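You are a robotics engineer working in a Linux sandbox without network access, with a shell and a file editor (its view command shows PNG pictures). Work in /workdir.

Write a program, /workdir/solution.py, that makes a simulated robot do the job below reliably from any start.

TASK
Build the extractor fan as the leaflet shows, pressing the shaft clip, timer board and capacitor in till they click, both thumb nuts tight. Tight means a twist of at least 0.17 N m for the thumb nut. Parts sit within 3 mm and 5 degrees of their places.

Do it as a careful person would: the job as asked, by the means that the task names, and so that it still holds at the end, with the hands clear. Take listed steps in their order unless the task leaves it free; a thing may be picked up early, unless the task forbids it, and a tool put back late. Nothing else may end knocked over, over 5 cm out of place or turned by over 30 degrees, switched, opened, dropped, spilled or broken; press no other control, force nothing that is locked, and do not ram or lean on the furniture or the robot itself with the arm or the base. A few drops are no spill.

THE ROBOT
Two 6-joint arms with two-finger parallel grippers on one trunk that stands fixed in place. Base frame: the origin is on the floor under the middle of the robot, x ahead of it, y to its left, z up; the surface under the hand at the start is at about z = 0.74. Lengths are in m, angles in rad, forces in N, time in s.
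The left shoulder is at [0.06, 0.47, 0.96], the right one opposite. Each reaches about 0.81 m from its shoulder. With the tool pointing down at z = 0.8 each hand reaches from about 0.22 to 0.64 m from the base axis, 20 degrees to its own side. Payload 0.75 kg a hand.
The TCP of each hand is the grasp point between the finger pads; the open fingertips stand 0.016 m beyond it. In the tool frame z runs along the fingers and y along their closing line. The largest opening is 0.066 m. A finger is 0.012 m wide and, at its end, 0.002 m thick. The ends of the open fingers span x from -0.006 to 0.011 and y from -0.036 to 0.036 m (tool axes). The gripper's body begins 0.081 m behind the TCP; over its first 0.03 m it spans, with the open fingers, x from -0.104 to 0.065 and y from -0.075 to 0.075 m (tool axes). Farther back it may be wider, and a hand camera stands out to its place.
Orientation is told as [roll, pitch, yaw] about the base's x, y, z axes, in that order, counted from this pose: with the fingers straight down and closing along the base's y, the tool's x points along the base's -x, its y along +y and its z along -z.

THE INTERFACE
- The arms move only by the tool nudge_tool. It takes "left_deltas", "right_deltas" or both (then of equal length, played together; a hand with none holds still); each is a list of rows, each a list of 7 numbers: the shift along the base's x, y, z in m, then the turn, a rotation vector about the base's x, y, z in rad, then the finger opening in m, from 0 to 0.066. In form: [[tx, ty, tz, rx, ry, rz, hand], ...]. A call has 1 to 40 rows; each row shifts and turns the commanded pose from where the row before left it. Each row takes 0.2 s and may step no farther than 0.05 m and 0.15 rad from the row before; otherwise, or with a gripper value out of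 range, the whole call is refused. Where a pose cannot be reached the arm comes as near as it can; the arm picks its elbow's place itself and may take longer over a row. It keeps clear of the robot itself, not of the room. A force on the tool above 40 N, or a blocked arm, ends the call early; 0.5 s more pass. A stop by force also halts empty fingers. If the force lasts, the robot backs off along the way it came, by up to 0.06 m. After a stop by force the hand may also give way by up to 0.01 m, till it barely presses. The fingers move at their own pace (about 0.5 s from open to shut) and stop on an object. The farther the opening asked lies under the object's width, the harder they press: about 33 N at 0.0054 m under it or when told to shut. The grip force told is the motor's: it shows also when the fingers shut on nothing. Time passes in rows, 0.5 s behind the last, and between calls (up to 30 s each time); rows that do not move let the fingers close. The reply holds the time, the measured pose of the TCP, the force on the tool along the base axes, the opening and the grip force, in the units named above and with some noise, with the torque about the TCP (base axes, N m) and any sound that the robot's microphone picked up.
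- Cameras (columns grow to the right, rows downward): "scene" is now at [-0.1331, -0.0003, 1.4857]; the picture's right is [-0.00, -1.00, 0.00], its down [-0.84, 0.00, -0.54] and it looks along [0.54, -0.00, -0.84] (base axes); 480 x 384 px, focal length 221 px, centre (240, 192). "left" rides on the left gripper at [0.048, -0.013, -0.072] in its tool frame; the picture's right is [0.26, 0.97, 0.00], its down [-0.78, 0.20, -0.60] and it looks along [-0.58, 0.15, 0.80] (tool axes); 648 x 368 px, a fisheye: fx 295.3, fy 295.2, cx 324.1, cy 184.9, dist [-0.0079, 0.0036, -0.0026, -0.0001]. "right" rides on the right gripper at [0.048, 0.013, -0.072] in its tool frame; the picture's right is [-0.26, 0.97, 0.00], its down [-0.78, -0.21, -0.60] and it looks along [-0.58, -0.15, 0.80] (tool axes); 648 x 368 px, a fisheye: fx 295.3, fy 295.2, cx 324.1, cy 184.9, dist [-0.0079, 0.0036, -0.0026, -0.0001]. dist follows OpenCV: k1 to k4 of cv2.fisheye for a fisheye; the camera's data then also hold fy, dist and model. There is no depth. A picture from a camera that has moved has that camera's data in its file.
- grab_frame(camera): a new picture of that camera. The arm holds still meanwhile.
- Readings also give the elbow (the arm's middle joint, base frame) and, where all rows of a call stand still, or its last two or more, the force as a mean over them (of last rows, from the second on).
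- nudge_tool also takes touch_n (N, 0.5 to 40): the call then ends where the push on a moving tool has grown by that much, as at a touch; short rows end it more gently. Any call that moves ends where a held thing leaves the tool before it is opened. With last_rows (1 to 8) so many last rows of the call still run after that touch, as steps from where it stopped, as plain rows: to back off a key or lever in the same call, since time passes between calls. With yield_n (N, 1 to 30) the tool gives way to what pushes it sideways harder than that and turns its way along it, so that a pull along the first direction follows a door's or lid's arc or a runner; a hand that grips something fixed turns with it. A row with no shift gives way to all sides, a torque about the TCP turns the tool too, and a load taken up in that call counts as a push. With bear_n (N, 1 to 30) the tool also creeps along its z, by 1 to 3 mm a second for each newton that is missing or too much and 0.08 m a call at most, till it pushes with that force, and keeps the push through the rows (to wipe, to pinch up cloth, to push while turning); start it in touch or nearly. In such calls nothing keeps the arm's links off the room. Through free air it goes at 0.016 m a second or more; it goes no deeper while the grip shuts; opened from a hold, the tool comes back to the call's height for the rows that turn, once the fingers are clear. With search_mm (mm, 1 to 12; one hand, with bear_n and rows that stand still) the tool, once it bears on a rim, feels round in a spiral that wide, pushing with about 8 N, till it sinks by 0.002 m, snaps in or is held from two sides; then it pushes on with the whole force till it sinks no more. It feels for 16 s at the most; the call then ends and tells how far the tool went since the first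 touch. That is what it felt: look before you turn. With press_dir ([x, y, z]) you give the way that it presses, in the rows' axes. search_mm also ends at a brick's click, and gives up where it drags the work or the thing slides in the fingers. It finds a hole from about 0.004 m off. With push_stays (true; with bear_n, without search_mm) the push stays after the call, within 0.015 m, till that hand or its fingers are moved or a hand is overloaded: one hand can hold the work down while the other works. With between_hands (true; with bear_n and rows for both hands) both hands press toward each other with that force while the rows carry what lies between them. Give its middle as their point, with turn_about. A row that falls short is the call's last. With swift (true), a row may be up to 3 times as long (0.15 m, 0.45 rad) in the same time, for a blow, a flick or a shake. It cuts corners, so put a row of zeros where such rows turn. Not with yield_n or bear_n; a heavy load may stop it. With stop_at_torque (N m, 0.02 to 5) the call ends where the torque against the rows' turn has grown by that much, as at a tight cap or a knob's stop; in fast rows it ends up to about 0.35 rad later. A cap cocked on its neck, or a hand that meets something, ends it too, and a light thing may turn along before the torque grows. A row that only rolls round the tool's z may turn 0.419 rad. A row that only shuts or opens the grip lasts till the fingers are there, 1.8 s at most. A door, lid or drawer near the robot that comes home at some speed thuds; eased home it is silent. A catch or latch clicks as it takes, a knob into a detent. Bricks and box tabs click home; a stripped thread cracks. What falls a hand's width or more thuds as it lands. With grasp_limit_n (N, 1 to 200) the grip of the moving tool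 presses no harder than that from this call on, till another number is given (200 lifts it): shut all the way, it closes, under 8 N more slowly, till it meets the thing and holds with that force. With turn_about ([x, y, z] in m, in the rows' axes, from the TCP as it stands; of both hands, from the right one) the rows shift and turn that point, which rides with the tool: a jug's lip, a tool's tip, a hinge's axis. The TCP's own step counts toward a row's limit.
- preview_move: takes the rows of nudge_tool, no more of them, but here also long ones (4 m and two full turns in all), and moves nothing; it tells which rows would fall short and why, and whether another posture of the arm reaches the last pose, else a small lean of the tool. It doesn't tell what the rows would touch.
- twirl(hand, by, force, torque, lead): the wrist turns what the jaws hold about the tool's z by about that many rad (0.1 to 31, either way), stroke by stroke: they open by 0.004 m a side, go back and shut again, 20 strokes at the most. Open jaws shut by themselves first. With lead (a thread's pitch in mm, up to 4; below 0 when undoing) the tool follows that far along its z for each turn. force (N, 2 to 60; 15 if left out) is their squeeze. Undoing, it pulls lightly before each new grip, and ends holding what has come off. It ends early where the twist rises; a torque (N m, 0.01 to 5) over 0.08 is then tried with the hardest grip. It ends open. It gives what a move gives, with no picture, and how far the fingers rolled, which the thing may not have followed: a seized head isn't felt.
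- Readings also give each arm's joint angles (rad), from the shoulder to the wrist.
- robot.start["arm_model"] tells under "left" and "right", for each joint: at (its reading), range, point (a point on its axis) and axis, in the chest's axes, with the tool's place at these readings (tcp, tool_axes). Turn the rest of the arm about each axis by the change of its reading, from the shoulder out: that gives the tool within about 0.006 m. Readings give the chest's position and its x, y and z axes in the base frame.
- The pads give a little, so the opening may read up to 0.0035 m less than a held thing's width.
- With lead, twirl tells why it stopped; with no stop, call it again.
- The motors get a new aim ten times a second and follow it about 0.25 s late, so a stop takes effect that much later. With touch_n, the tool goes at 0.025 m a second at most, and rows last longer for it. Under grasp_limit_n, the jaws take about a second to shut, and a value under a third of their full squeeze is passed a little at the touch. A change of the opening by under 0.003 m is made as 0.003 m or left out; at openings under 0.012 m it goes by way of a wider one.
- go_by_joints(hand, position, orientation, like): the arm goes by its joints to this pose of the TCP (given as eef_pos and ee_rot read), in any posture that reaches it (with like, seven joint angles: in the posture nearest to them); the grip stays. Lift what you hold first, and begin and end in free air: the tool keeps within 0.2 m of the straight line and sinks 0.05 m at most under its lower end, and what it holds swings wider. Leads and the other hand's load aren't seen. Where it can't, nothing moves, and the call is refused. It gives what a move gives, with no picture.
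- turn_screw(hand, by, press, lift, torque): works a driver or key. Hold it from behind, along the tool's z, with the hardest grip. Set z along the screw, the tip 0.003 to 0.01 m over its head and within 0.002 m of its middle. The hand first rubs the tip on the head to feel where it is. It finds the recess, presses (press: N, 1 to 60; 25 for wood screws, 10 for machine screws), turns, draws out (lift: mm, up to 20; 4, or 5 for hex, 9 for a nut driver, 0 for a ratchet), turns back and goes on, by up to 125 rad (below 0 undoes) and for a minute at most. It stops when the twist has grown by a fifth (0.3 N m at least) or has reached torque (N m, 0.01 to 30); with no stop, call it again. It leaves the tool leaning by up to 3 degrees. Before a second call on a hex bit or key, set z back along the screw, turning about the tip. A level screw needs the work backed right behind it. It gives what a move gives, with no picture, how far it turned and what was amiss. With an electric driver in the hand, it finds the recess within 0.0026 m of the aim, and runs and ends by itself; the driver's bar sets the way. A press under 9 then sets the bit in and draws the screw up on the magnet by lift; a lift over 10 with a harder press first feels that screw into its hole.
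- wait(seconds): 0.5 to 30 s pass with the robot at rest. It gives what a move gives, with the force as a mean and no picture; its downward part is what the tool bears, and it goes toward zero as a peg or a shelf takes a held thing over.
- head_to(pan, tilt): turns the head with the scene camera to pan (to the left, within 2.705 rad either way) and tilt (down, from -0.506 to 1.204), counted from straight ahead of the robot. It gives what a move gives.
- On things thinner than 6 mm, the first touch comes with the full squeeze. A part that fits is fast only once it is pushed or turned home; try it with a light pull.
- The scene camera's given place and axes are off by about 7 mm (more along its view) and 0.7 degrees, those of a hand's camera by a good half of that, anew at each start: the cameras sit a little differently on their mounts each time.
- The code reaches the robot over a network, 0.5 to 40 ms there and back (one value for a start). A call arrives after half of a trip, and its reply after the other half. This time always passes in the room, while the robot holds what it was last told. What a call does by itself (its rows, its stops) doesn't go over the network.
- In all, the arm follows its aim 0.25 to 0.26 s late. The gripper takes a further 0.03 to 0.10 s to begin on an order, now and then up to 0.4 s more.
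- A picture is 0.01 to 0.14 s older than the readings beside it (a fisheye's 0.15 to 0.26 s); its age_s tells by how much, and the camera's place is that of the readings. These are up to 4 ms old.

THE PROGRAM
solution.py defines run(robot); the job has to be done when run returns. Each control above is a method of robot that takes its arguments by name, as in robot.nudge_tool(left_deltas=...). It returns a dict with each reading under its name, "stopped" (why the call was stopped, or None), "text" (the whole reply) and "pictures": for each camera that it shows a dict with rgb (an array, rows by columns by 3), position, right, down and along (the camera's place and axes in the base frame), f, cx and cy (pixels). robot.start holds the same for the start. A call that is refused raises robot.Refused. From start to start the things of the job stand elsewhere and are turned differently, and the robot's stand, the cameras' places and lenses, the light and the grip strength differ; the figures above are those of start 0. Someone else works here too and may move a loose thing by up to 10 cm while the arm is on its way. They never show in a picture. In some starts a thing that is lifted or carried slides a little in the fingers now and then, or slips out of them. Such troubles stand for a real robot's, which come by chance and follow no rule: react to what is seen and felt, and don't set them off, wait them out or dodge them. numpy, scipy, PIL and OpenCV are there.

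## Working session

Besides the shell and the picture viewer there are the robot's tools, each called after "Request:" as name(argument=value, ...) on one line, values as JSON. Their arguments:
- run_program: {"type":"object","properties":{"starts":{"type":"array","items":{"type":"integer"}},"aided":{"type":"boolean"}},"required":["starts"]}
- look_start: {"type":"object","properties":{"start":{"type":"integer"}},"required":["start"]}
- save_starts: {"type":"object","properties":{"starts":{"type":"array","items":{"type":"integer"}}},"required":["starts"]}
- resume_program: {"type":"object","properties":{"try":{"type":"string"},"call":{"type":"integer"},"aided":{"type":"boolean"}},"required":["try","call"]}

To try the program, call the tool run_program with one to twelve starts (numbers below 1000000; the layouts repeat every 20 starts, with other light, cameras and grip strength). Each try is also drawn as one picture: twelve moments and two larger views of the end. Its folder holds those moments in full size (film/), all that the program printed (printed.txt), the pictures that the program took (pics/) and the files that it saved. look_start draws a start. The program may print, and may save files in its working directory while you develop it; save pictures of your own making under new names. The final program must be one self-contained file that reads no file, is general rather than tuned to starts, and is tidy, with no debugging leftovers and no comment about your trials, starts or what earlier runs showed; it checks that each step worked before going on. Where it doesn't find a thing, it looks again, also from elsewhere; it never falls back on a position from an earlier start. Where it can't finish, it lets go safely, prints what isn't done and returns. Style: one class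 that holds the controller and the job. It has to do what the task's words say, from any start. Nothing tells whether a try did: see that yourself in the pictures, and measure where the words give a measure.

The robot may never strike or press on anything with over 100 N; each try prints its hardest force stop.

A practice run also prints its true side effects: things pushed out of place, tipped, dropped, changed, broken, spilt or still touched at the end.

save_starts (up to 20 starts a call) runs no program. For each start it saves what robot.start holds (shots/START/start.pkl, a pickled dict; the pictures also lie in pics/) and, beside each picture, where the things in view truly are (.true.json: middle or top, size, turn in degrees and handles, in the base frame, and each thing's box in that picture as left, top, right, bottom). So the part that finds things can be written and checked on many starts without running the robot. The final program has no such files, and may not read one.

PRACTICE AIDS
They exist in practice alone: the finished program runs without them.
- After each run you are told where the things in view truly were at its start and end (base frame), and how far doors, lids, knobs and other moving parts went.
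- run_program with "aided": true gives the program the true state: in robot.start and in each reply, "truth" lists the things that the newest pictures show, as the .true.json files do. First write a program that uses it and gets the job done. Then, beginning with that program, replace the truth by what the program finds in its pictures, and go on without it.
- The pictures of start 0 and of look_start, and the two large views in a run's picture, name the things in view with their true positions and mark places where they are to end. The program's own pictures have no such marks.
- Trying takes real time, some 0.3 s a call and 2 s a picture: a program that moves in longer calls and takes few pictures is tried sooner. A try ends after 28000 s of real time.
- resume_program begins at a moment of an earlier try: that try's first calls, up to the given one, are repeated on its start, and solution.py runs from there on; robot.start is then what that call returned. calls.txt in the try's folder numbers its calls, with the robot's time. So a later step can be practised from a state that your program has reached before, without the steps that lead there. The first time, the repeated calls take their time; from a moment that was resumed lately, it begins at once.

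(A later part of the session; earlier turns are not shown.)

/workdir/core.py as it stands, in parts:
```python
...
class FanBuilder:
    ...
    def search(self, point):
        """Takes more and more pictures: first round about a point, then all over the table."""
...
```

Request:
run_program(starts=[1020,304,305,306,307,308,310,312,313,314,315,319], aided=true)

```text
start 1020: the program ran to its end; ended at 1978 s after 1180 calls; force stops 0; side effects: none; picture: runs/060_start1020/film.png
truly, at the start (base frame, m): fan housing middle [0.628, 0.126, 0.782], turned 81.0 degrees; draught flap middle [0.514, -0.051, 0.781], turned -96.0 degrees; rubber motor mount middle [0.423, 0.221, 0.748], turned -94.0 degrees; fan motor middle [0.38, 0.08, 0.763], turned 76.0 degrees; blue impeller middle [0.449, 0.456, 0.75], turned -55.0 degrees; grey inlet ring middle [0.617, 0.58, 0.747], turned -163.0 degrees; round lint filter middle [0.344, -0.171, 0.747], turned 98.0 degrees; grille cover middle [0.612, -0.231, 0.76], turned -12.0 degrees; red shaft clip middle [0.434, 0.374, 0.746], turned -164.0 degrees; timer board middle [0.555, -0.055, 0.779], turned 174.0 degrees; capacitor middle [0.43, -0.06, 0.752], turned 105.0 degrees; thumb nut middle [0.507, 0.338, 0.747], turned -108.0 degrees; thumb nut middle [0.453, 0.126, 0.747], turned 91.0 degrees; small slotted holder middle [0.536, -0.053, 0.756], turned -96.0 degrees
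truly, at the end (base frame, m): fan housing middle [0.313, 0.047, 0.782], turned -128.0 degrees; draught flap middle [0.385, 0.053, 0.775], turned -128.0 degrees; grey inlet ring middle [0.318, 0.071, 0.797], turned 129.0 degrees; round lint filter middle [0.318, 0.07, 0.8], turned 64.0 degrees; grille cover middle [0.304, 0.054, 0.806], turned 52.0 degrees; timer board middle [0.237, 0.023, 0.775], turned -128.0 degrees; thumb nut middle [0.306, -0.042, 0.819], turned 67.0 degrees; thumb nut middle [0.303, 0.15, 0.819], turned 79.0 degrees
The fan is built.

start 304: the program ran to its end; ended at 1959 s after 1160 calls; force stops 0; side effects: none; picture: runs/060_start304/film.png
truly, at the start (base frame, m): fan housing middle [0.468, 0.135, 0.782], turned -99.0 degrees; draught flap middle [0.444, -0.093, 0.781], turned -80.0 degrees; rubber motor mount middle [0.562, 0.4, 0.748], turned -88.0 degrees; fan motor middle [0.444, 0.346, 0.763], turned -174.0 degrees; blue impeller middle [0.36, 0.479, 0.75], turned -27.0 degrees; grey inlet ring middle [0.67, 0.18, 0.747], turned -167.0 degrees; round lint filter middle [0.367, -0.24, 0.747], turned -122.0 degrees; grille cover middle [0.636, -0.203, 0.76], turned 81.0 degrees; red shaft clip middle [0.602, 0.072, 0.746], turned -177.0 degrees; timer board middle [0.485, -0.085, 0.779], turned -170.0 degrees; capacitor middle [0.621, -0.04, 0.752], turned 24.0 degrees; thumb nut middle [0.484, 0.0, 0.747], turned -145.0 degrees; thumb nut middle [0.471, 0.433, 0.747], turned 31.0 degrees; small slotted holder middle [0.466, -0.088, 0.756], turned -80.0 degrees
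truly, at the end (base frame, m): fan housing middle [0.335, 0.038, 0.782], turned -163.0 degrees; grey inlet ring middle [0.353, 0.055, 0.797], turned 136.0 degrees; round lint filter middle [0.353, 0.055, 0.8], turned -176.0 degrees; grille cover middle [0.332, 0.049, 0.806], turned -163.0 degrees; timer board middle [0.259, 0.062, 0.775], turned -163.0 degrees; thumb nut middle [0.386, 0.128, 0.819], turned 8.0 degrees; thumb nut middle [0.277, -0.03, 0.819], turned -145.0 degrees
The fan is built.

start 305: the program ran to its end; ended at 2236 s after 1310 calls; force stops 0; side effects: none; picture: runs/060_start305/film.png
truly, at the start (base frame, m): fan housing middle [0.514, 0.131, 0.782], turned -83.0 degrees; draught flap middle [0.402, -0.097, 0.781], turned -110.0 degrees; rubber motor mount middle [0.67, 0.155, 0.748], turned 138.0 degrees; fan motor middle [0.421, 0.298, 0.763], turned -83.0 degrees; blue impeller middle [0.362, 0.473, 0.75], turned -32.0 degrees; grey inlet ring middle [0.691, 0.419, 0.747], turned 93.0 degrees; round lint filter middle [0.304, -0.238, 0.747], turned -105.0 degrees; grille cover middle [0.621, -0.087, 0.76], turned 95.0 degrees; red shaft clip middle [0.385, 0.099, 0.746], turned -160.0 degrees; timer board middle [0.441, -0.111, 0.779], turned 160.0 degrees; capacitor middle [0.44, -0.306, 0.752], turned 49.0 degrees; thumb nut middle [0.453, -0.011, 0.747], turned -68.0 degrees; thumb nut middle [0.672, 0.222, 0.747], turned -43.0 degrees; small slotted holder middle [0.424, -0.105, 0.756], turned -110.0 degrees
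truly, at the end (base frame, m): fan housing middle [0.323, 0.059, 0.782], turned -128.0 degrees; draught flap middle [0.394, 0.065, 0.775], turned -128.0 degrees; grey inlet ring middle [0.327, 0.084, 0.797], turned -5.0 degrees; round lint filter middle [0.327, 0.084, 0.8], turned 12.0 degrees; grille cover middle [0.314, 0.066, 0.806], turned 52.0 degrees; timer board middle [0.246, 0.036, 0.775], turned -128.0 degrees; thumb nut middle [0.313, 0.162, 0.819], turned -140.0 degrees; thumb nut middle [0.314, -0.03, 0.819], turned -174.0 degrees
The fan is built.

start 306: the program ran to its end; ended at 2074 s after 1226 calls; force stops 0; side effects: none; picture: runs/060_start306/film.png
truly, at the start (base frame, m): fan housing middle [0.567, 0.04, 0.782], turned 171.0 degrees; draught flap middle [0.361, -0.107, 0.781], turned -80.0 degrees; rubber motor mount middle [0.411, 0.17, 0.748], turned -71.0 degrees; fan motor middle [0.412, -0.002, 0.763], turned -32.0 degrees; blue impeller middle [0.582, 0.3, 0.75], turned 109.0 degrees; grey inlet ring middle [0.404, 0.286, 0.747], turned -178.0 degrees; round lint filter middle [0.365, -0.203, 0.747], turned 11.0 degrees; grille cover middle [0.678, -0.242, 0.76], turned -91.0 degrees; red shaft clip middle [0.708, 0.18, 0.746], turned -160.0 degrees; timer board middle [0.402, -0.099, 0.779], turned -170.0 degrees; capacitor middle [0.413, -0.285, 0.752], turned -10.0 degrees; thumb nut middle [0.456, 0.426, 0.747], turned -128.0 degrees; thumb nut middle [0.507, -0.131, 0.747], turned 73.0 degrees; small slotted holder middle [0.384, -0.103, 0.756], turned -80.0 degrees
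truly, at the end (base frame, m): fan housing middle [0.351, 0.062, 0.782], turned -167.0 degrees; grey inlet ring middle [0.37, 0.078, 0.797], turned 151.0 degrees; round lint filter middle [0.37, 0.077, 0.8], turned -36.0 degrees; grille cover middle [0.348, 0.074, 0.806], turned 13.0 degrees; timer board middle [0.277, 0.092, 0.775], turned -167.0 degrees; thumb nut middle [0.408, 0.148, 0.819], turned 91.0 degrees; thumb nut middle [0.288, -0.001, 0.819], turned -5.0 degrees
The fan is built.

start 307: the program ran to its end; ended at 2175 s after 1302 calls; force stops 0; side effects: none; picture: runs/060_start307/film.png
truly, at the start (base frame, m): fan housing middle [0.61, 0.189, 0.782], turned -110.0 degrees; draught flap middle [0.462, -0.09, 0.781], turned -70.0 degrees; rubber motor mount middle [0.42, 0.261, 0.748], turned 81.0 degrees; fan motor middle [0.406, 0.34, 0.763], turned -106.0 degrees; blue impeller middle [0.468, 0.553, 0.75], turned -145.0 degrees; grey inlet ring middle [0.656, 0.543, 0.747], turned 96.0 degrees; round lint filter middle [0.553, -0.336, 0.747], turned -32.0 degrees; grille cover middle [0.696, -0.098, 0.76], turned -63.0 degrees; red shaft clip middle [0.423, 0.063, 0.746], turned -35.0 degrees; timer board middle [0.501, -0.076, 0.779], turned -160.0 degrees; capacitor middle [0.539, -0.214, 0.752], turned -1.0 degrees; thumb nut middle [0.592, 0.377, 0.747], turned -145.0 degrees; thumb nut middle [0.481, 0.446, 0.747], turned -125.0 degrees; small slotted holder middle [0.483, -0.082, 0.756], turned -70.0 degrees
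truly, at the end (base frame, m): fan housing middle [0.305, 0.006, 0.782], turned -168.0 degrees; grey inlet ring middle [0.325, 0.024, 0.797], turned 34.0 degrees; round lint filter middle [0.324, 0.024, 0.8], turned -50.0 degrees; grille cover middle [0.303, 0.017, 0.806], turned -167.0 degrees; timer board middle [0.232, 0.037, 0.775], turned -168.0 degrees; thumb nut middle [0.363, 0.092, 0.819], turned 70.0 degrees; thumb nut middle [0.243, -0.057, 0.819], turned -144.0 degrees
The fan is built.

start 308: the program ran to its end; ended at 568 s after 226 calls; force stops 0; side effects: none; picture: runs/060_start308/film.png
truly, at the start (base frame, m): fan housing middle [0.401, 0.252, 0.782], turned -180.0 degrees; draught flap middle [0.321, 0.003, 0.781], turned -76.0 degrees; rubber motor mount middle [0.56, -0.009, 0.748], turned -149.0 degrees; fan motor middle [0.593, 0.334, 0.763], turned -105.0 degrees; blue impeller middle [0.342, 0.457, 0.75], turned 92.0 degrees; grey inlet ring middle [0.67, 0.49, 0.747], turned -176.0 degrees; round lint filter middle [0.361, -0.195, 0.747], turned -109.0 degrees; grille cover middle [0.608, -0.191, 0.76], turned -80.0 degrees; timer board middle [0.361, 0.013, 0.779], turned -166.0 degrees; capacitor middle [0.46, -0.103, 0.752], turned -54.0 degrees; thumb nut middle [0.442, 0.121, 0.747], turned 45.0 degrees; thumb nut middle [0.603, 0.129, 0.747], turned 127.0 degrees; small slotted holder middle [0.343, 0.009, 0.756], turned -76.0 degrees
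truly, at the end (base frame, m): fan housing middle [0.302, 0.15, 0.782], turned 15.0 degrees; draught flap middle [0.321, 0.003, 0.781], turned -76.0 degrees; rubber motor mount middle [0.275, 0.157, 0.758], turned 164.0 degrees; fan motor middle [0.593, 0.334, 0.763], turned -105.0 degrees; blue impeller middle [0.342, 0.457, 0.75], turned 92.0 degrees; grey inlet ring middle [0.67, 0.49, 0.747], turned -176.0 degrees; round lint filter middle [0.361, -0.195, 0.747], turned -109.0 degrees; grille cover middle [0.295, -0.417, 0.76], turned -90.0 degrees; timer board middle [0.361, 0.013, 0.779], turned -166.0 degrees; capacitor middle [0.46, -0.103, 0.752], turned -54.0 degrees; thumb nut middle [0.442, 0.121, 0.747], turned 45.0 degrees
Stopped: OpenCV(4.12.0) /io/opencv/modules/imgproc/src/imgwarp.cpp:1703: error: (-215:Assertion failed) !_map1.empty() in function 'remap'
. Not done: fitting the mount, fitting the flap, fitting the motor, fitting the impeller, fitting the clip, fitting the board, fitting the capacitor, fitting the ring, fitting the filter, fitting the cover, fitting the nut 1, fitting the nut 2, getting both nuts tight.

start 310: the program ran to its end; ended at 1998 s after 1176 calls; force stops 0; side effects: none; picture: runs/060_start310/film.png
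truly, at the start (base frame, m): fan housing middle [0.593, 0.178, 0.782], turned 72.0 degrees; draught flap middle [0.379, -0.013, 0.781], turned -92.0 degrees; rubber motor mount middle [0.578, 0.478, 0.748], turned 37.0 degrees; fan motor middle [0.576, 0.379, 0.763], turned -115.0 degrees; blue impeller middle [0.471, 0.63, 0.75], turned 17.0 degrees; grey inlet ring middle [0.627, 0.599, 0.747], turned 113.0 degrees; round lint filter middle [0.353, -0.221, 0.747], turned -95.0 degrees; grille cover middle [0.635, -0.125, 0.76], turned 80.0 degrees; red shaft clip middle [0.695, 0.322, 0.746], turned 151.0 degrees; timer board middle [0.421, -0.014, 0.779], turned 178.0 degrees; capacitor middle [0.515, 0.019, 0.752], turned -168.0 degrees; thumb nut middle [0.217, 0.324, 0.747], turned -79.0 degrees; thumb nut middle [0.447, 0.277, 0.747], turned -147.0 degrees; small slotted holder middle [0.402, -0.013, 0.756], turned -92.0 degrees
truly, at the end (base frame, m): fan housing middle [0.329, 0.13, 0.782], turned 0.0 degrees; grey inlet ring middle [0.307, 0.118, 0.797], turned 40.0 degrees; round lint filter middle [0.307, 0.118, 0.8], turned -79.0 degrees; grille cover middle [0.329, 0.118, 0.806], turned -180.0 degrees; timer board middle [0.395, 0.085, 0.775], turned 0.0 degrees; capacitor middle [0.389, 0.144, 0.771], turned 75.0 degrees; thumb nut middle [0.254, 0.058, 0.819], turned -119.0 degrees; thumb nut middle [0.404, 0.179, 0.819], turned 86.0 degrees
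The fan is built.

start 312: the program ran to its end; ended at 2039 s after 1226 calls; force stops 0; side effects: none; picture: runs/060_start312/film.png
truly, at the start (base frame, m): fan housing middle [0.374, 0.075, 0.782], turned 102.0 degrees; draught flap middle [0.365, -0.104, 0.781], turned -87.0 degrees; rubber motor mount middle [0.471, 0.271, 0.748], turned -172.0 degrees; fan motor middle [0.522, 0.168, 0.763], turned -161.0 degrees; blue impeller middle [0.355, 0.378, 0.75], turned 155.0 degrees; grey inlet ring middle [0.578, 0.362, 0.747], turned -7.0 degrees; round lint filter middle [0.338, -0.283, 0.747], turned -129.0 degrees; grille cover middle [0.51, -0.272, 0.76], turned -75.0 degrees; red shaft clip middle [0.543, -0.004, 0.746], turned -178.0 degrees; timer board middle [0.406, -0.102, 0.779], turned -177.0 degrees; capacitor middle [0.571, -0.113, 0.752], turned 86.0 degrees; thumb nut middle [0.408, 0.234, 0.747], turned -38.0 degrees; thumb nut middle [0.609, 0.16, 0.747], turned 51.0 degrees; small slotted holder middle [0.388, -0.103, 0.756], turned -87.0 degrees
truly, at the end (base frame, m): fan housing middle [0.333, 0.056, 0.782], turned -153.0 degrees; draught flap middle [0.4, 0.031, 0.775], turned -153.0 degrees; grey inlet ring middle [0.348, 0.076, 0.797], turned -56.0 degrees; round lint filter middle [0.349, 0.075, 0.8], turned 178.0 degrees; grille cover middle [0.329, 0.067, 0.806], turned 27.0 degrees; timer board middle [0.254, 0.067, 0.775], turned -154.0 degrees; thumb nut middle [0.368, 0.154, 0.819], turned -144.0 degrees; thumb nut middle [0.289, -0.021, 0.819], turned -57.0 degrees
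The fan is built.

start 313: the program ran to its end; ended at 2062 s after 1205 calls; force stops 0; side effects: none; picture: runs/060_start313/film.png
truly, at the start (base frame, m): fan housing middle [0.593, 0.096, 0.782], turned -7.0 degrees; draught flap middle [0.344, -0.101, 0.781], turned -82.0 degrees; rubber motor mount middle [0.618, 0.54, 0.748], turned -59.0 degrees; fan motor middle [0.271, 0.271, 0.763], turned 174.0 degrees; blue impeller middle [0.348, 0.18, 0.75], turned -89.0 degrees; grey inlet ring middle [0.606, 0.36, 0.747], turned 68.0 degrees; round lint filter middle [0.399, -0.255, 0.747], turned -125.0 degrees; grille cover middle [0.615, -0.215, 0.76], turned 94.0 degrees; red shaft clip middle [0.475, -0.048, 0.746], turned -25.0 degrees; timer board middle [0.385, -0.095, 0.779], turned -172.0 degrees; capacitor middle [0.335, 0.082, 0.752], turned -154.0 degrees; thumb nut middle [0.555, 0.251, 0.747], turned -101.0 degrees; thumb nut middle [0.491, 0.35, 0.747], turned -21.0 degrees; small slotted holder middle [0.367, -0.098, 0.756], turned -82.0 degrees
truly, at the end (base frame, m): fan housing middle [0.313, 0.057, 0.782], turned -165.0 degrees; grey inlet ring middle [0.331, 0.073, 0.797], turned 23.0 degrees; round lint filter middle [0.33, 0.073, 0.8], turned -149.0 degrees; grille cover middle [0.31, 0.067, 0.806], turned -165.0 degrees; timer board middle [0.238, 0.083, 0.775], turned -165.0 degrees; capacitor middle [0.259, 0.027, 0.771], turned 6.0 degrees; thumb nut middle [0.253, -0.01, 0.819], turned 123.0 degrees; thumb nut middle [0.366, 0.145, 0.819], turned -148.0 degrees
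The fan is built.

start 314: the program ran to its end; ended at 1908 s after 1123 calls; force stops 0; side effects: none; picture: runs/060_start314/film.png
truly, at the start (base frame, m): fan housing middle [0.418, 0.341, 0.782], turned 2.0 degrees; draught flap middle [0.55, 0.105, 0.781], turned -64.0 degrees; rubber motor mount middle [0.429, 0.166, 0.748], turned -155.0 degrees; fan motor middle [0.572, 0.331, 0.763], turned -138.0 degrees; blue impeller middle [0.319, 0.558, 0.75], turned 142.0 degrees; grey inlet ring middle [0.616, 0.454, 0.747], turned 144.0 degrees; round lint filter middle [0.389, -0.18, 0.747], turned -83.0 degrees; grille cover middle [0.565, -0.057, 0.76], turned -11.0 degrees; red shaft clip middle [0.565, 0.244, 0.746], turned -108.0 degrees; timer board middle [0.587, 0.123, 0.779], turned -154.0 degrees; capacitor middle [0.439, 0.082, 0.752], turned -126.0 degrees; thumb nut middle [0.481, 0.542, 0.747], turned -146.0 degrees; thumb nut middle [0.628, 0.24, 0.747], turned -106.0 degrees; small slotted holder middle [0.57, 0.115, 0.756], turned -64.0 degrees
truly, at the end (base frame, m): fan housing middle [0.304, 0.034, 0.782], turned 87.0 degrees; grey inlet ring middle [0.315, 0.011, 0.797], turned 73.0 degrees; round lint filter middle [0.315, 0.012, 0.8], turned -72.0 degrees; grille cover middle [0.316, 0.033, 0.806], turned 87.0 degrees; capacitor middle [0.293, 0.094, 0.771], turned -48.0 degrees; thumb nut middle [0.372, -0.045, 0.819], turned -7.0 degrees; thumb nut middle [0.26, 0.111, 0.819], turned 120.0 degrees; yellow brush barrel middle [0.378, -0.842, 0.769], turned -90.0 degrees; brush battery middle [0.488, -0.859, 0.77], turned -90.0 degrees; blue brush barrel middle [0.378, -0.897, 0.769], turned -90.0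 degrees
The fan is built.

start 315: the program ran to its end; ended at 2031 s after 1203 calls; force stops 0; side effects: none; picture: runs/060_start315/film.png
truly, at the start (base frame, m): fan housing middle [0.511, 0.198, 0.782], turned -90.0 degrees; draught flap middle [0.391, -0.031, 0.781], turned -73.0 degrees; rubber motor mount middle [0.698, 0.439, 0.748], turned -79.0 degrees; fan motor middle [0.39, 0.196, 0.763], turned 177.0 degrees; blue impeller middle [0.388, 0.39, 0.75], turned 55.0 degrees; grey inlet ring middle [0.592, 0.374, 0.747], turned -84.0 degrees; round lint filter middle [0.525, -0.29, 0.747], turned -61.0 degrees; grille cover middle [0.599, -0.139, 0.76], turned -3.0 degrees; timer board middle [0.431, -0.02, 0.779], turned -163.0 degrees; capacitor middle [0.587, 0.007, 0.752], turned 180.0 degrees; thumb nut middle [0.353, 0.477, 0.747], turned 136.0 degrees; thumb nut middle [0.658, 0.238, 0.747], turned -111.0 degrees; small slotted holder middle [0.413, -0.025, 0.756], turned -73.0 degrees
truly, at the end (base frame, m): fan housing middle [0.318, 0.105, 0.782], turned 29.0 degrees; grey inlet ring middle [0.304, 0.085, 0.797], turned -130.0 degrees; round lint filter middle [0.304, 0.086, 0.8], turned -15.0 degrees; grille cover middle [0.324, 0.095, 0.806], turned 29.0 degrees; timer board middle [0.397, 0.096, 0.775], turned 28.0 degrees; capacitor middle [0.364, 0.146, 0.771], turned -87.0 degrees; thumb nut middle [0.286, 0.006, 0.819], turned -23.0 degrees; thumb nut middle [0.361, 0.183, 0.819], turned 127.0 degrees
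The fan is built.

start 319: the program ran to its end; ended at 2046 s after 1236 calls; force stops 0; side effects: none; picture: runs/060_start319/film.png
truly, at the start (base frame, m): fan housing middle [0.372, 0.162, 0.782], turned -90.0 degrees; draught flap middle [0.444, -0.008, 0.781], turned -112.0 degrees; rubber motor mount middle [0.512, 0.319, 0.748], turned -121.0 degrees; fan motor middle [0.36, 0.441, 0.763], turned 145.0 degrees; blue impeller middle [0.647, 0.681, 0.75], turned -175.0 degrees; grey inlet ring middle [0.585, 0.484, 0.747], turned -3.0 degrees; round lint filter middle [0.599, -0.279, 0.747], turned 102.0 degrees; grille cover middle [0.696, -0.102, 0.76], turned -84.0 degrees; red shaft clip middle [0.496, 0.135, 0.746], turned -77.0 degrees; timer board middle [0.483, -0.024, 0.779], turned 158.0 degrees; capacitor middle [0.342, -0.109, 0.752], turned 19.0 degrees; thumb nut middle [0.428, 0.313, 0.747], turned -152.0 degrees; small slotted holder middle [0.466, -0.017, 0.756], turned -112.0 degrees
truly, at the end (base frame, m): fan housing middle [0.327, 0.056, 0.782], turned -105.0 degrees; draught flap middle [0.39, 0.089, 0.775], turned -105.0 degrees; grey inlet ring middle [0.323, 0.081, 0.797], turned -62.0 degrees; round lint filter middle [0.323, 0.081, 0.8], turned 147.0 degrees; grille cover middle [0.316, 0.059, 0.806], turned -105.0 degrees; timer board middle [0.266, 0.004, 0.775], turned -105.0 degrees; capacitor middle [0.325, -0.006, 0.771], turned 18.0 degrees; thumb nut middle [0.277, 0.147, 0.819], turned 77.0 degrees; thumb nut middle [0.354, -0.029, 0.819], turned 135.0 degrees
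The fan is built.
```

```bash
cd /workdir; python3 sm.py 060 | cut -c1-240; awk '/===== place_housing/{f=1} f' runs/060_start308/out.txt | grep -v " lower \| inhand \|candidate" | cut -c1-190 | tail -90
```

```text
## 060_start1020
errors {'housing': 4, 'cover': 4, 'board': 8, 'flap': 11, 'ring': 3, 'impeller': 3, 'filter': 6, 'capacitor': 5, 'mount': 3, 'clip': 2, 'nut 1': 4, 'nut 2': 4, 'motor': 4, 'holder': 10}
[62] stand [315.  60.] -120.0 ['motor'] 17.01 
[242] flap: SLID flap
[513] capacitor: SLID capacitor
1180 calls 1978s cpu 134.11
moun:p3,t-2,t-0 flap:E4/1,E4/-1,E4/-1,p3,S3/1 moto:p-3 impe:p-0 clip:p1* boar:E-3/0,E-3/0,E-3/-0,p-3*,S4/1 capa:relay,E4/0,E4/-0,E5/-3,E5/-2,p3* ring:p0 filt:E2/0,p1 cove:p1 nut 1:p-1,TFalse@40 nut 2:p-2,TTrue@40 tigh:TTrue@42
true  | holdy 0.3 -1.3
## 060_start304
[72] stand [335.  60.] -165.0 [] 19.26 
[576] filter: !! nudge_tool stopped in row 8 (right hand): the held thing left the tool; the commanded pose is now the measured one ['heard: thu
[576] filter: LOST filter
[579] filter: found again filter [-10.51 -57.52   1.07]
1160 calls 1959s cpu 140.9
moun:p-0,t-1 flap:p-1 moto:p-2 impe:p0 clip:p0* boar:p-1* capa:relay,p0* ring:p0 filt:p0 cove:p0 nut 1:p-0,TFalse@39 nut 2:p2,TTrue@41 tigh:TTrue@40
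true  | holdy 0.2 0.2
## 060_start305
[66] stand [315.  60.] -120.0 ['clip'] 24.05 
[178] mount: SLID mount
[328] motor: !! nudge_tool stopped in row 7 (left hand): the held thing left the tool; the commanded pose is now the measured one ['stopped in 
[328] motor: LOST motor x2
[331] motor: found again motor [-1.87  0.44 -0.16]
[339] motor: found again motor [-53.21 -11.99   0.07]
1310 calls 2236s cpu 180.13
moun:relay,p-0,t-2,t0 flap:p0 moto:p-3 impe:p0 clip:p-1* boar:p-0* capa:relay,E-2/-0,relay,p1* ring:p-0 filt:p0 cove:p0 nut 1:p0,TFalse@38 nut 2:p-0,TTrue@40 tigh:TFalse@39,TTrue@41
true  | holdy 0.2 -0.1
## 060_start306
[65] stand [335.  60.] -165.0 ['mount', 'motor'] 22.05 
[67] place_housing: LOST mount
[71] place_housing: found again mount [-95.36   2.56   0.24]
[71] stand [355.  60.] -165.0 ['motor'] 19.39 
[940] nut 1: !! nudge_tool stopped in row 4 (right hand): the held thing left the tool; the commanded pose is now the measured one ['stopped in
1226 calls 2074s cpu 148.18
moun:p-1,t3 flap:p0 moto:p-3 impe:p0 clip:relay,p0* boar:p0* capa:relay,relay,p-0* ring:p1 filt:p-0 cove:p0 nut 1:p-4,TFalse@38 nut 2:p0,TTrue@40 tigh:TTrue@41
true capa 0.6/2 | holdy 0.2 -0.0
## 060_start307
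[64] stand [315.  30.] -165.0 [] 15.54 
[308] impeller: LOST impeller
[310] impeller: found again impeller [10.38 85.22 -0.27]
[434] board: SLID board
[642] cover: no clear pose cover
1302 calls 2175s cpu 128.01
moun:p2,t-0 flap:p-0 moto:p-1 impe:p1 clip:p0* boar:p0* capa:relay,p0* ring:p0 filt:p-0 cove:p0 nut 1:p0,TFalse@42 nut 2:p1,TTrue@40 tigh:TFalse@44,TFalse@45,TTrue@46
true  | holdy 0.1 0.0
## 060_start308
errors {'housing': 11, 'cover': 9, 'board': 11, 'flap': 13, 'ring': 12, 'impeller': 11, 'filter': 12, 'capacitor': 10, 'mount': 13, 'clip': 12, 'nut 1': 11, 'nut 2': 12, 'motor': 11, 'holder': 13}
[65] stand [315. 135.] 15.0 [] 21.48 
[148] mount: !! nudge_tool stopped in row 17 (left hand): the held thing left the tool; the commanded pose is now the measured one ['stopped in
[148] mount: LOST mount x3
[151] mount: found again mount [ 169.02 -214.67   23.11]
[165] mount: found again mount [ 104.41 -151.16    0.21]
[184] mount: !! nudge_tool stopped in row 8 (right hand): the held thing left the tool; the commanded pose is now the measured one ['stopped in
[184] mount: LOST cover
[187] mount: found again cover [-1.23  0.64  0.16]
[221] mount: found again mount [  73.79 -342.59    0.06]
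     File "solution.py", line 2017, in build
       self.persist(*step)
       ~~~~~~~~~~~~^^^^^^^
     File "solution.py", line 2133, in p
moun:relay,relay
true  | holdy 0.8 -0.5
## 060_start310
[72] stand [335. 120.] 0.0 [] 21.67 
1176 calls 1998s cpu 125.15
moun:p-2,t1 flap:p-0 moto:p-3 impe:p0 clip:p1* boar:p0*,S3/2 capa:relay,relay,p0* ring:p0 filt:relay,p-0 cove:p0 nut 1:p-0,TFalse@39 nut 2:p0,TTrue@41 tigh:TTrue@42
true  | holdy 0.0 -0.3
## 060_start312
[64] stand [335.  60.] -150.0 [] 15.04 
1226 calls 2039s cpu 157.93
moun:p-1,t1 flap:p-1 moto:p-3 impe:p1 clip:relay,p0* boar:p-1* capa:relay,p0* ring:p0 filt:p2 cove:p0 nut 1:p1,TFalse@39 nut 2:p-1,TTrue@40 tigh:TFalse@40,TTrue@41
true  | holdy 0.1 0.0
## 060_start313
[68] stand [315.  60.] -165.0 ['impeller', 'capacitor'] 20.4 
[179] mount: SLID mount
1205 calls 2062s cpu 155.47
moun:p-1 flap:p-1 moto:p-3 impe:p0 clip:p-1* boar:p0* capa:relay,p-0* ring:p0 filt:p0 cove:p-0 nut 1:p-1,TFalse@40 nut 2:p-1,TFalse@40 tigh:TTrue@42,TTrue@41
true  | holdy 0.5 0.0
## 060_start314
errors {'housing': 10, 'cover': 9, 'board': 10, 'flap': 9, 'ring': 12, 'impeller': 12, 'filter': 6, 'capacitor': 8, 'mount': 9, 'clip': 11, 'nut 1': 10, 'nut 2': 13, 'motor': 11, 'holder': 10}
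[60] stand [315.  30.] 90.0 [] 12.81 
[79] place_housing: SLID housing
[258] motor: SLID motor
[417] board: SLID board
[523] ring: SLID ring
1123 calls 1908s cpu 137.86
moun:E-2/-0,E-2/-1,p-1,t-0 flap:E-3/-1,p1 moto:E-2/1,E-5/2,p-4 impe:p0 clip:E-2/0,E-2/0,p1* boar:E5/1,p6*,S7/3 capa:relay,p1* ring:p0 filt:p-0 cove:p-0 nut 1:p-1,TFalse@39 nut 2:p1,TTrue@40 tigh:TTrue@41
true  | holdy 0.4 -0.3
## 060_start315
errors {'housing': 9, 'cover': 7, 'board': 11, 'flap': 7, 'ring': 11, 'impeller': 10, 'filter': 7, 'capacitor': 9, 'mount': 12, 'nut 1': 10, 'nut 2': 11, 'motor': 8, 'holder': 9, 'clip': 13}
[65] stand [335.  90.] 30.0 ['motor'] 24.59 
[285] motor: LOST motor
[289] motor: found again motor [-89.96  14.71  -0.29]
[708] nut 1: !! nudge_tool stopped in row 4 (left hand): the held thing left the tool; the commanded pose is now the measured one ['stopped in 
[708] nut 1: LOST nut 1
[711] nut 1: found again nut 1 [ -1.58 -18.54   0.13]
1203 calls 2031s cpu 157.86
moun:p-0,t-1,t3 flap:p0 moto:p-1 impe:p0 clip:p2* boar:p-0* capa:relay,relay,p0* ring:p-0 filt:E3/-0,p2 cove:E3/0,p1 nut 1:p-0,TFalse@39 nut 2:p1,TTrue@40 tigh:TTrue@41
true  | holdy 0.0 -0.6
## 060_start319
[66] stand [315.  60.] -105.0 [] 17.24 
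[668] cover: !! nudge_tool stopped in row 4 (right hand): the held thing left the tool; the commanded pose is now the measured one ['stopped in
[668] cover: LOST cover
[671] cover: found again cover [-0.27 -2.05 -0.98]
1236 calls 2046s cpu 132.82
moun:p-1,t-1 flap:p0 moto:p-1 impe:p0 clip:p1* boar:p1* capa:relay,relay,p0* ring:p0 filt:p0 cove:relay,E-3/0,p0 nut 1:p1,TFalse@38 nut 2:p-2,TFalse@40 tigh:TTrue@40,TTrue@41
true  | holdy 0.2 -0.2
[76 214s] hold housing [-0.69  0.74 -0.07] [-0.79  0.18  1.65] found 151 match 0.81 slid [-0.7   0.75 -0.06] [-0.79  0.18  1.65] found 151 match 0.81
[79 225s] hold housing [-0.59  0.69 -0.08] [-0.95 -0.01  1.63] found 140 match 0.75 slid [-0.59  0.69 -0.08] [-0.95 -0.01  1.63] found 140 match 0.75
[89 239s] study left 0 0.1 23
[91 243s] study left 0 0.5 24
[93 248s] study left 0.7 0.45 25
[95 252s] study left 0.9 0 26
[97 256s] study left 1.9 0 27
[100 268s] study right 0 0.1 28
[102 272s] study right 0 0.5 29
[104 276s] study right 0.7 0.45 30
[106 279s] study right 0.9 0 31
[108 283s] study right 1.9 0 32
[108 283s] calibrated [3.11 2.96 1.37 3.54 2.85 4.63 3.58 3.6  3.31 3.12 2.99 2.31 4.05 1.6  3.44 3.81 1.56 4.04 2.64 6.19 3.14 6.55 5.86 6.16 4.15 4.1  4.69 5.54 3.02 1.53 4.29 6.75] [-24.0
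[108 283s] ===== install mount
[108 283s] route mount right 3 6.61 [450.  30. 740.] False
[110 290s] spot mount [-3.64 -1.47 -0.64] [-0.05  0.01  0.  ] found 72 match 0.81
[115 295s] spot mount [0.1  0.07 0.34] [-0.04  0.02  0.  ] found 57 match 0.59
[121 303s] grip mount 4.4 17.0 [ 0.55 -0.31  0.25 -0.    0.    0.02]
[123 305s] hold mount [-0.03 -0.35 -0.84] [ 1.06 -0.18 -0.27] found 50 match 0.71 slid [ 0.11 -0.43 -1.46] [ 0.37 -0.6  -0.21] found 51 match 0.71
[125 309s] hold mount [-0.06 -0.35 -0.89] [ 0.96 -0.11 -0.2 ] found 51 match 0.71 slid [ 0.06 -0.4  -1.38] [ 0.37 -0.22 -0.21] found 52 match 0.73
[131 318s] route mount left 0 2.85 [293.96 129.78 744.  ] True
[134 329s] spot mount [ 2.35  0.04 -0.32] [-0.02  0.02 -0.  ] found 82 match 0.79
[139 334s] spot mount [ 0.32  0.06 -0.42] [ 0.04 -0.02 -0.  ] found 76 match 0.82
[145 341s] grip mount 4.3 17.1 [ 0.37 -0.19  0.29  0.    0.    0.  ]
[147 343s] hold mount [ 0.88  0.87 -0.01] [-0.15 -1.19  0.71] found 63 match 0.87 slid [ 1.17  0.9  -0.21] [-0.19 -1.87  0.04] found 63 match 0.89
[148 347s]   !! nudge_tool stopped in row 17 (left hand): the held thing left the tool; the commanded pose is now the measured one ['stopped in row 17 (left hand): the held thing left the to
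[148 347s] LOST mount
[151 354s] found again mount [ 169.02 -214.67   23.11]
[159 378s] inspect mount [2. 2. 4. 3. 1. 1. 2. 2. 3. 3. 1. 2. 1.] [ 0.8   0.56 -0.01] [-0.    0.    0.79] found 3 match 0.05 [ 4.07 -2.78  0.11] [-0.    0.    9.95] found 18 match 0.22 [2.67
[159 378s] LOST mount
[165 424s] found again mount [ 104.41 -151.16    0.21]
[171 458s] inspect mount [ 1. 20. 23.  6. 17.  6.  7. 25. 22.  7. 14.  5.  7.] [11.38  5.14  0.1 ] [-0.    0.03  6.69] found 18 match 0.33 [8.62 1.73 0.07] [-0.    0.01  9.34] found 26 match
[171 458s] route cover right 57 2.73 [ 360. -420.  740.] True
[173 464s] spot cover [-1.42 -1.11 -1.15] [-0.05  0.09  0.17] found 190 match 0.67
[177 467s] spot cover [-0.07 -0.27  0.23] [-0.03  0.05 -0.05] found 158 match 0.65
[183 475s] grip cover 34.3 33.1 [ 0.49  0.38 -0.23 -0.    0.    0.  ]
[184 477s]   !! nudge_tool stopped in row 8 (right hand): the held thing left the tool; the commanded pose is now the measured one ['stopped in row 8 (right hand): the held thing left the to
[184 477s] LOST cover
[187 481s] found again cover [-1.23  0.64  0.16]
[193 501s] inspect mount [ 0. 29. 18.  9. 26.  8. 10. 27. 18. 10. 24.  8.  9.] [ 1.1  -1.4  -0.05] [-0.    0.01  4.54] found 19 match 0.38 [-3.61  1.05 -0.08] [ 0.   -0.    4.34] found 25 ma
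[193 501s] route cover right 71 3.22 [ 300. -420.  740.] True
[195 506s] spot cover [ 0.49 -1.11 -0.05] [-0.14  0.11  0.04] found 202 match 0.72
[200 511s] spot cover [ 0.07  0.44 -0.35] [-0.08  0.   -0.07] found 172 match 0.68
[206 519s] grip cover 34.0 33.2 [ 0.78 -1.29  1.25  0.   -0.    0.01]
[208 521s] hold cover [ 0.32 -0.69 -0.61] [ 0.01 -0.22 -0.35] found 133 match 0.66 slid [ 0.33 -0.69 -0.62] [ 0.01 -0.24 -0.35] found 132 match 0.65
[210 527s] hold cover [ 0.33 -0.7  -0.62] [ 0.03 -0.28 -0.37] found 133 match 0.66 slid [ 0.35 -0.69 -0.64] [ 0.03 -0.29 -0.38] found 133 match 0.65
[216 536s] route mount right 15 11.13 [480.    -8.65 763.  ] False
[219 544s] spot mount [ 0.08 -0.23  0.  ] [ 0.   -0.   -0.01] found 0 match 0.00
[219 544s] LOST mount
[221 547s] found again mount [  73.79 -342.59    0.06]
[225 563s] STOP Traceback (most recent call last):
  File "solution.py", line 2017, in build
    self.persist(*step)
    ~~~~~~~~~~~~^^^^^^^
  File "solution.py", line 2133, in p
    try: persist(step,*a)
         ~~~~~~~^^^^^^^^^
  File "solution.py", line 1992, in persist
    return self.pursue(*step)
           ~~~~~~~~~~~^^^^^^^
  File "solution.py", line 1982, in pursue
    return step(*arguments)
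  File "solution.py", line 1842, in install
    hand = nearest_hand(self.where[name][:3, 3]) if name in self.fitted else self.put_in(name)
                                                                             ~~~~~~~~~~~^^^^^^
  File "solution.py", line 1830, in put_in
    hand = next((h for h in HANDS if self.held[h]), None) or self.bring(name, self.seat(name), True)
                                                             ~~~~~~~~~~^^^^^^^^^^^^^^^^^^^^^^^^^^^^^
  File "solution.py", line 1686, in bring
    self.inspect(name)
    ~~~~~~~~~~~~^^^^^^
  File "solution.py", line 1173, in inspect
    views = [self.look_from(hand, tool) for tool in tools if tool is not None]
             ~~~~~~~~~~~~~~^^^^^^^^^^^^
  File "solution.py", line 1062, in look_from
    return self.look(hand)
           ~~~~~~~~~^^^^^^
  File "solution.py", line 2043, in look
    v=super().look(hand,*a,**k); v['n']=self.n; v['pic']=self.pic; v['read']={a:b for a,b in self.reading.items() if a.startswith(hand)}
  File "solution.py", line 976, in look
    view["tints"], view["shown"] = tints(self.locate_view(view))
                                   ~~~~~^^^^^^^^^^^^^^^^^^^^^^^^
  File "solution.py", line 574, in tints
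    table = sample(colours, pixels[sample(shown.astype(np.float32), pixels) > 0.9])
  File "solution.py", line 215, in sample
    values = cv2.remap(image, grid.reshape(-1, 1024, 2), None, cv2.INTER_LINEAR, borderMode=cv2.BORDER_REPLICATE)
cv2.error: OpenCV(4.12.0) /io/opencv/modules/imgproc/src/imgwarp.cpp:1703: error: (-215:Assertion failed) !_map1.empty() in function 'remap'


[226 568s] cpu 181.13
```

```bash
cd /workdir && cat > t104.py <<'E'
import re,glob
tot=0
for f in sorted(glob.glob('runs/0[3-9]*/out.txt')):
    L=open(f).read().split('\n'); full=any('install mount' in l for l in L); tot+=full
    ok=any('tighten' in l for l in L)
    for i,l in enumerate(L):
        m=re.search(r'\[(\d+) .*stopped in row (\d+) .*held thing left',l)
        if m and 'LOST' in L[i+1]:
            prev=[x for x in L[:i] if re.search(r'\] (grip|hold) ',x)]
            g=[x for x in prev if '] grip' in x][-1]
            nxt=next((x for x in L[i:] if 'found again' in x),'')
            print(f[5:18],L[i+1].split('LOST')[1],'calls after grip',int(m[1])-int(g[1:].split()[0]),'row',m[2],'thud' if 'thud' in l else '',nxt.split('found again')[-1],'OK' if ok else 'FAIL')
print(tot)
E
python3 t104.py; python3 dv.py 060_start308 "(147,151,153,155,161,163)" 0.9 2
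```

```text
030_start10/o  motor calls after grip 1 row 8   motor [-0.58 -0.29 -0.02] OK
030_start10/o  nut 1 calls after grip 3 row 6   nut 1 [ 0.12 -0.75  0.1 ] OK
031_start15/o  capacitor calls after grip 1 row 8   capacitor [ 29.19 -11.28  12.92] OK
031_start9/ou  nut 1 calls after grip 3 row 5   nut 1 [ 10.85 -39.95  -0.04] OK
035_start101/  nut 2 calls after grip 3 row 6   nut 2 [18.44 -5.34  0.19] OK
039_start107/  impeller calls after grip 3 row 8   impeller [-13.74  39.61   0.23] OK
039_start107/  cover calls after grip 1 row 7   cover [-1.23 -1.22  0.59] OK
039_start114/  ring calls after grip 3 row 10 thud  ring [16.12 56.23  0.75] OK
039_start118/  housing calls after grip 3 row 8 thud  housing [ 4.83  2.03 -0.1 ] OK
040_start123/  cover calls after grip 1 row 6   cover [-1.21 -0.01  1.73] OK
040_start123/  nut 2 calls after grip 3 row 7   nut 2 [19.98 94.51 -0.07] OK
040_start126/  clip calls after grip 3 row 6   clip [-34.38  19.65  -0.02] FAIL
040_start128/  nut 1 calls after grip 1 row 8   nut 1 [-0.37  1.33  0.19] OK
040_start128/  nut 1 calls after grip 3 row 4   nut 1 [-1.77  1.26  0.19] OK
040_start135/  nut 1 calls after grip 3 row 6   nut 1 [-0.61 -0.81  0.19] OK
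045_start123/  mount calls after grip 1 row 7   mount [ 1.5   6.48 -0.26] OK
045_start123/  clip calls after grip 1 row 8   clip [ -1.15 -10.99   7.38] OK
045_start126/  nut 2 calls after grip 1 row 8   nut 2 [-5.62 -8.26 11.98] OK
045_start127/  mount calls after grip 3 row 11   mount [22.62 57.17 -0.3 ] OK
045_start127/  nut 2 calls after grip 3 row 8 thud  nut 2 [13.12 44.3   0.08] OK
045_start136/  cover calls after grip 3 row 12   cover [ 46.58 -45.09   0.78] OK
048_start1002  housing calls after grip 3 row 4   housing [-0.31  1.32 -0.49] OK
048_start1006  ring calls after grip 1 row 8   ring [-2.38  2.42 -0.54] OK
048_start1006  cover calls after grip 3 row 7   cover [ 12.16 -22.87   0.18] OK
048_start1009  housing calls after grip 3 row 19   housing [-2.48 -5.03  0.01] OK
048_start1009  cover calls after grip 3 row 6   cover [-1.8  -5.53  0.51] OK
049_start1002  nut 2 calls after grip 1 row 6   nut 2 [-0.53  0.77  0.08] OK
053_start136/  cover calls after grip 3 row 7   cover [0.86 1.74 0.74] OK
054_start136/  nut 1 calls after grip 3 row 6   nut 1 [-29.13 -22.98  14.11] FAIL
055_start1002  cover calls after grip 3 row 9 thud  cover [ 35.41 -60.41  -1.08] OK
055_start1002  cover calls after grip 3 row 5   cover [ 2.52 -1.02 -0.31] OK
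055_start1002  nut 1 calls after grip 1 row 5   nut 1 [ 3.15 13.16  0.09] OK
055_start1006  motor calls after grip 3 row 7   motor [-28.1   20.95  -0.09] OK
055_start1009  nut 2 calls after grip 3 row 6   nut 2 [-30.99 -45.89  14.15] OK
056_start1013  cover calls after grip 1 row 6   cover [-0.09 -0.71 -0.21] OK
056_start1025  motor calls after grip 3 row 7   motor [-35.    75.89  17.97] OK
057_start1006  cover calls after grip 1 row 8   cover [-2.86 -2.27  0.26] OK
057_start1009  housing calls after grip 3 row 5   housing [-13.9    0.38  -0.02] OK
058_start1020  housing calls after grip 3 row 5   housing [174.06 175.28   0.13] FAIL
058_start1022  nut 2 calls after grip 3 row 10 thud  nut 2 [-2.15 49.74  0.11] OK
058_start1035  nut 2 calls after grip 3 row 8 thud  nut 2 [-26.8   40.21   0.25] OK
060_start304/  filter calls after grip 3 row 8 thud  filter [-10.51 -57.52   1.07] OK
060_start305/  motor calls after grip 1 row 7   motor [-1.87  0.44 -0.16] OK
060_start308/  mount calls after grip 3 row 17   mount [ 169.02 -214.67   23.11] FAIL
060_start308/  cover calls after grip 1 row 8   cover [-1.23  0.64  0.16] FAIL
060_start315/  nut 1 calls after grip 3 row 4   nut 1 [ -1.58 -18.54   0.13] OK
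060_start319/  cover calls after grip 3 row 4   cover [-0.27 -2.05 -0.98] OK
90
```

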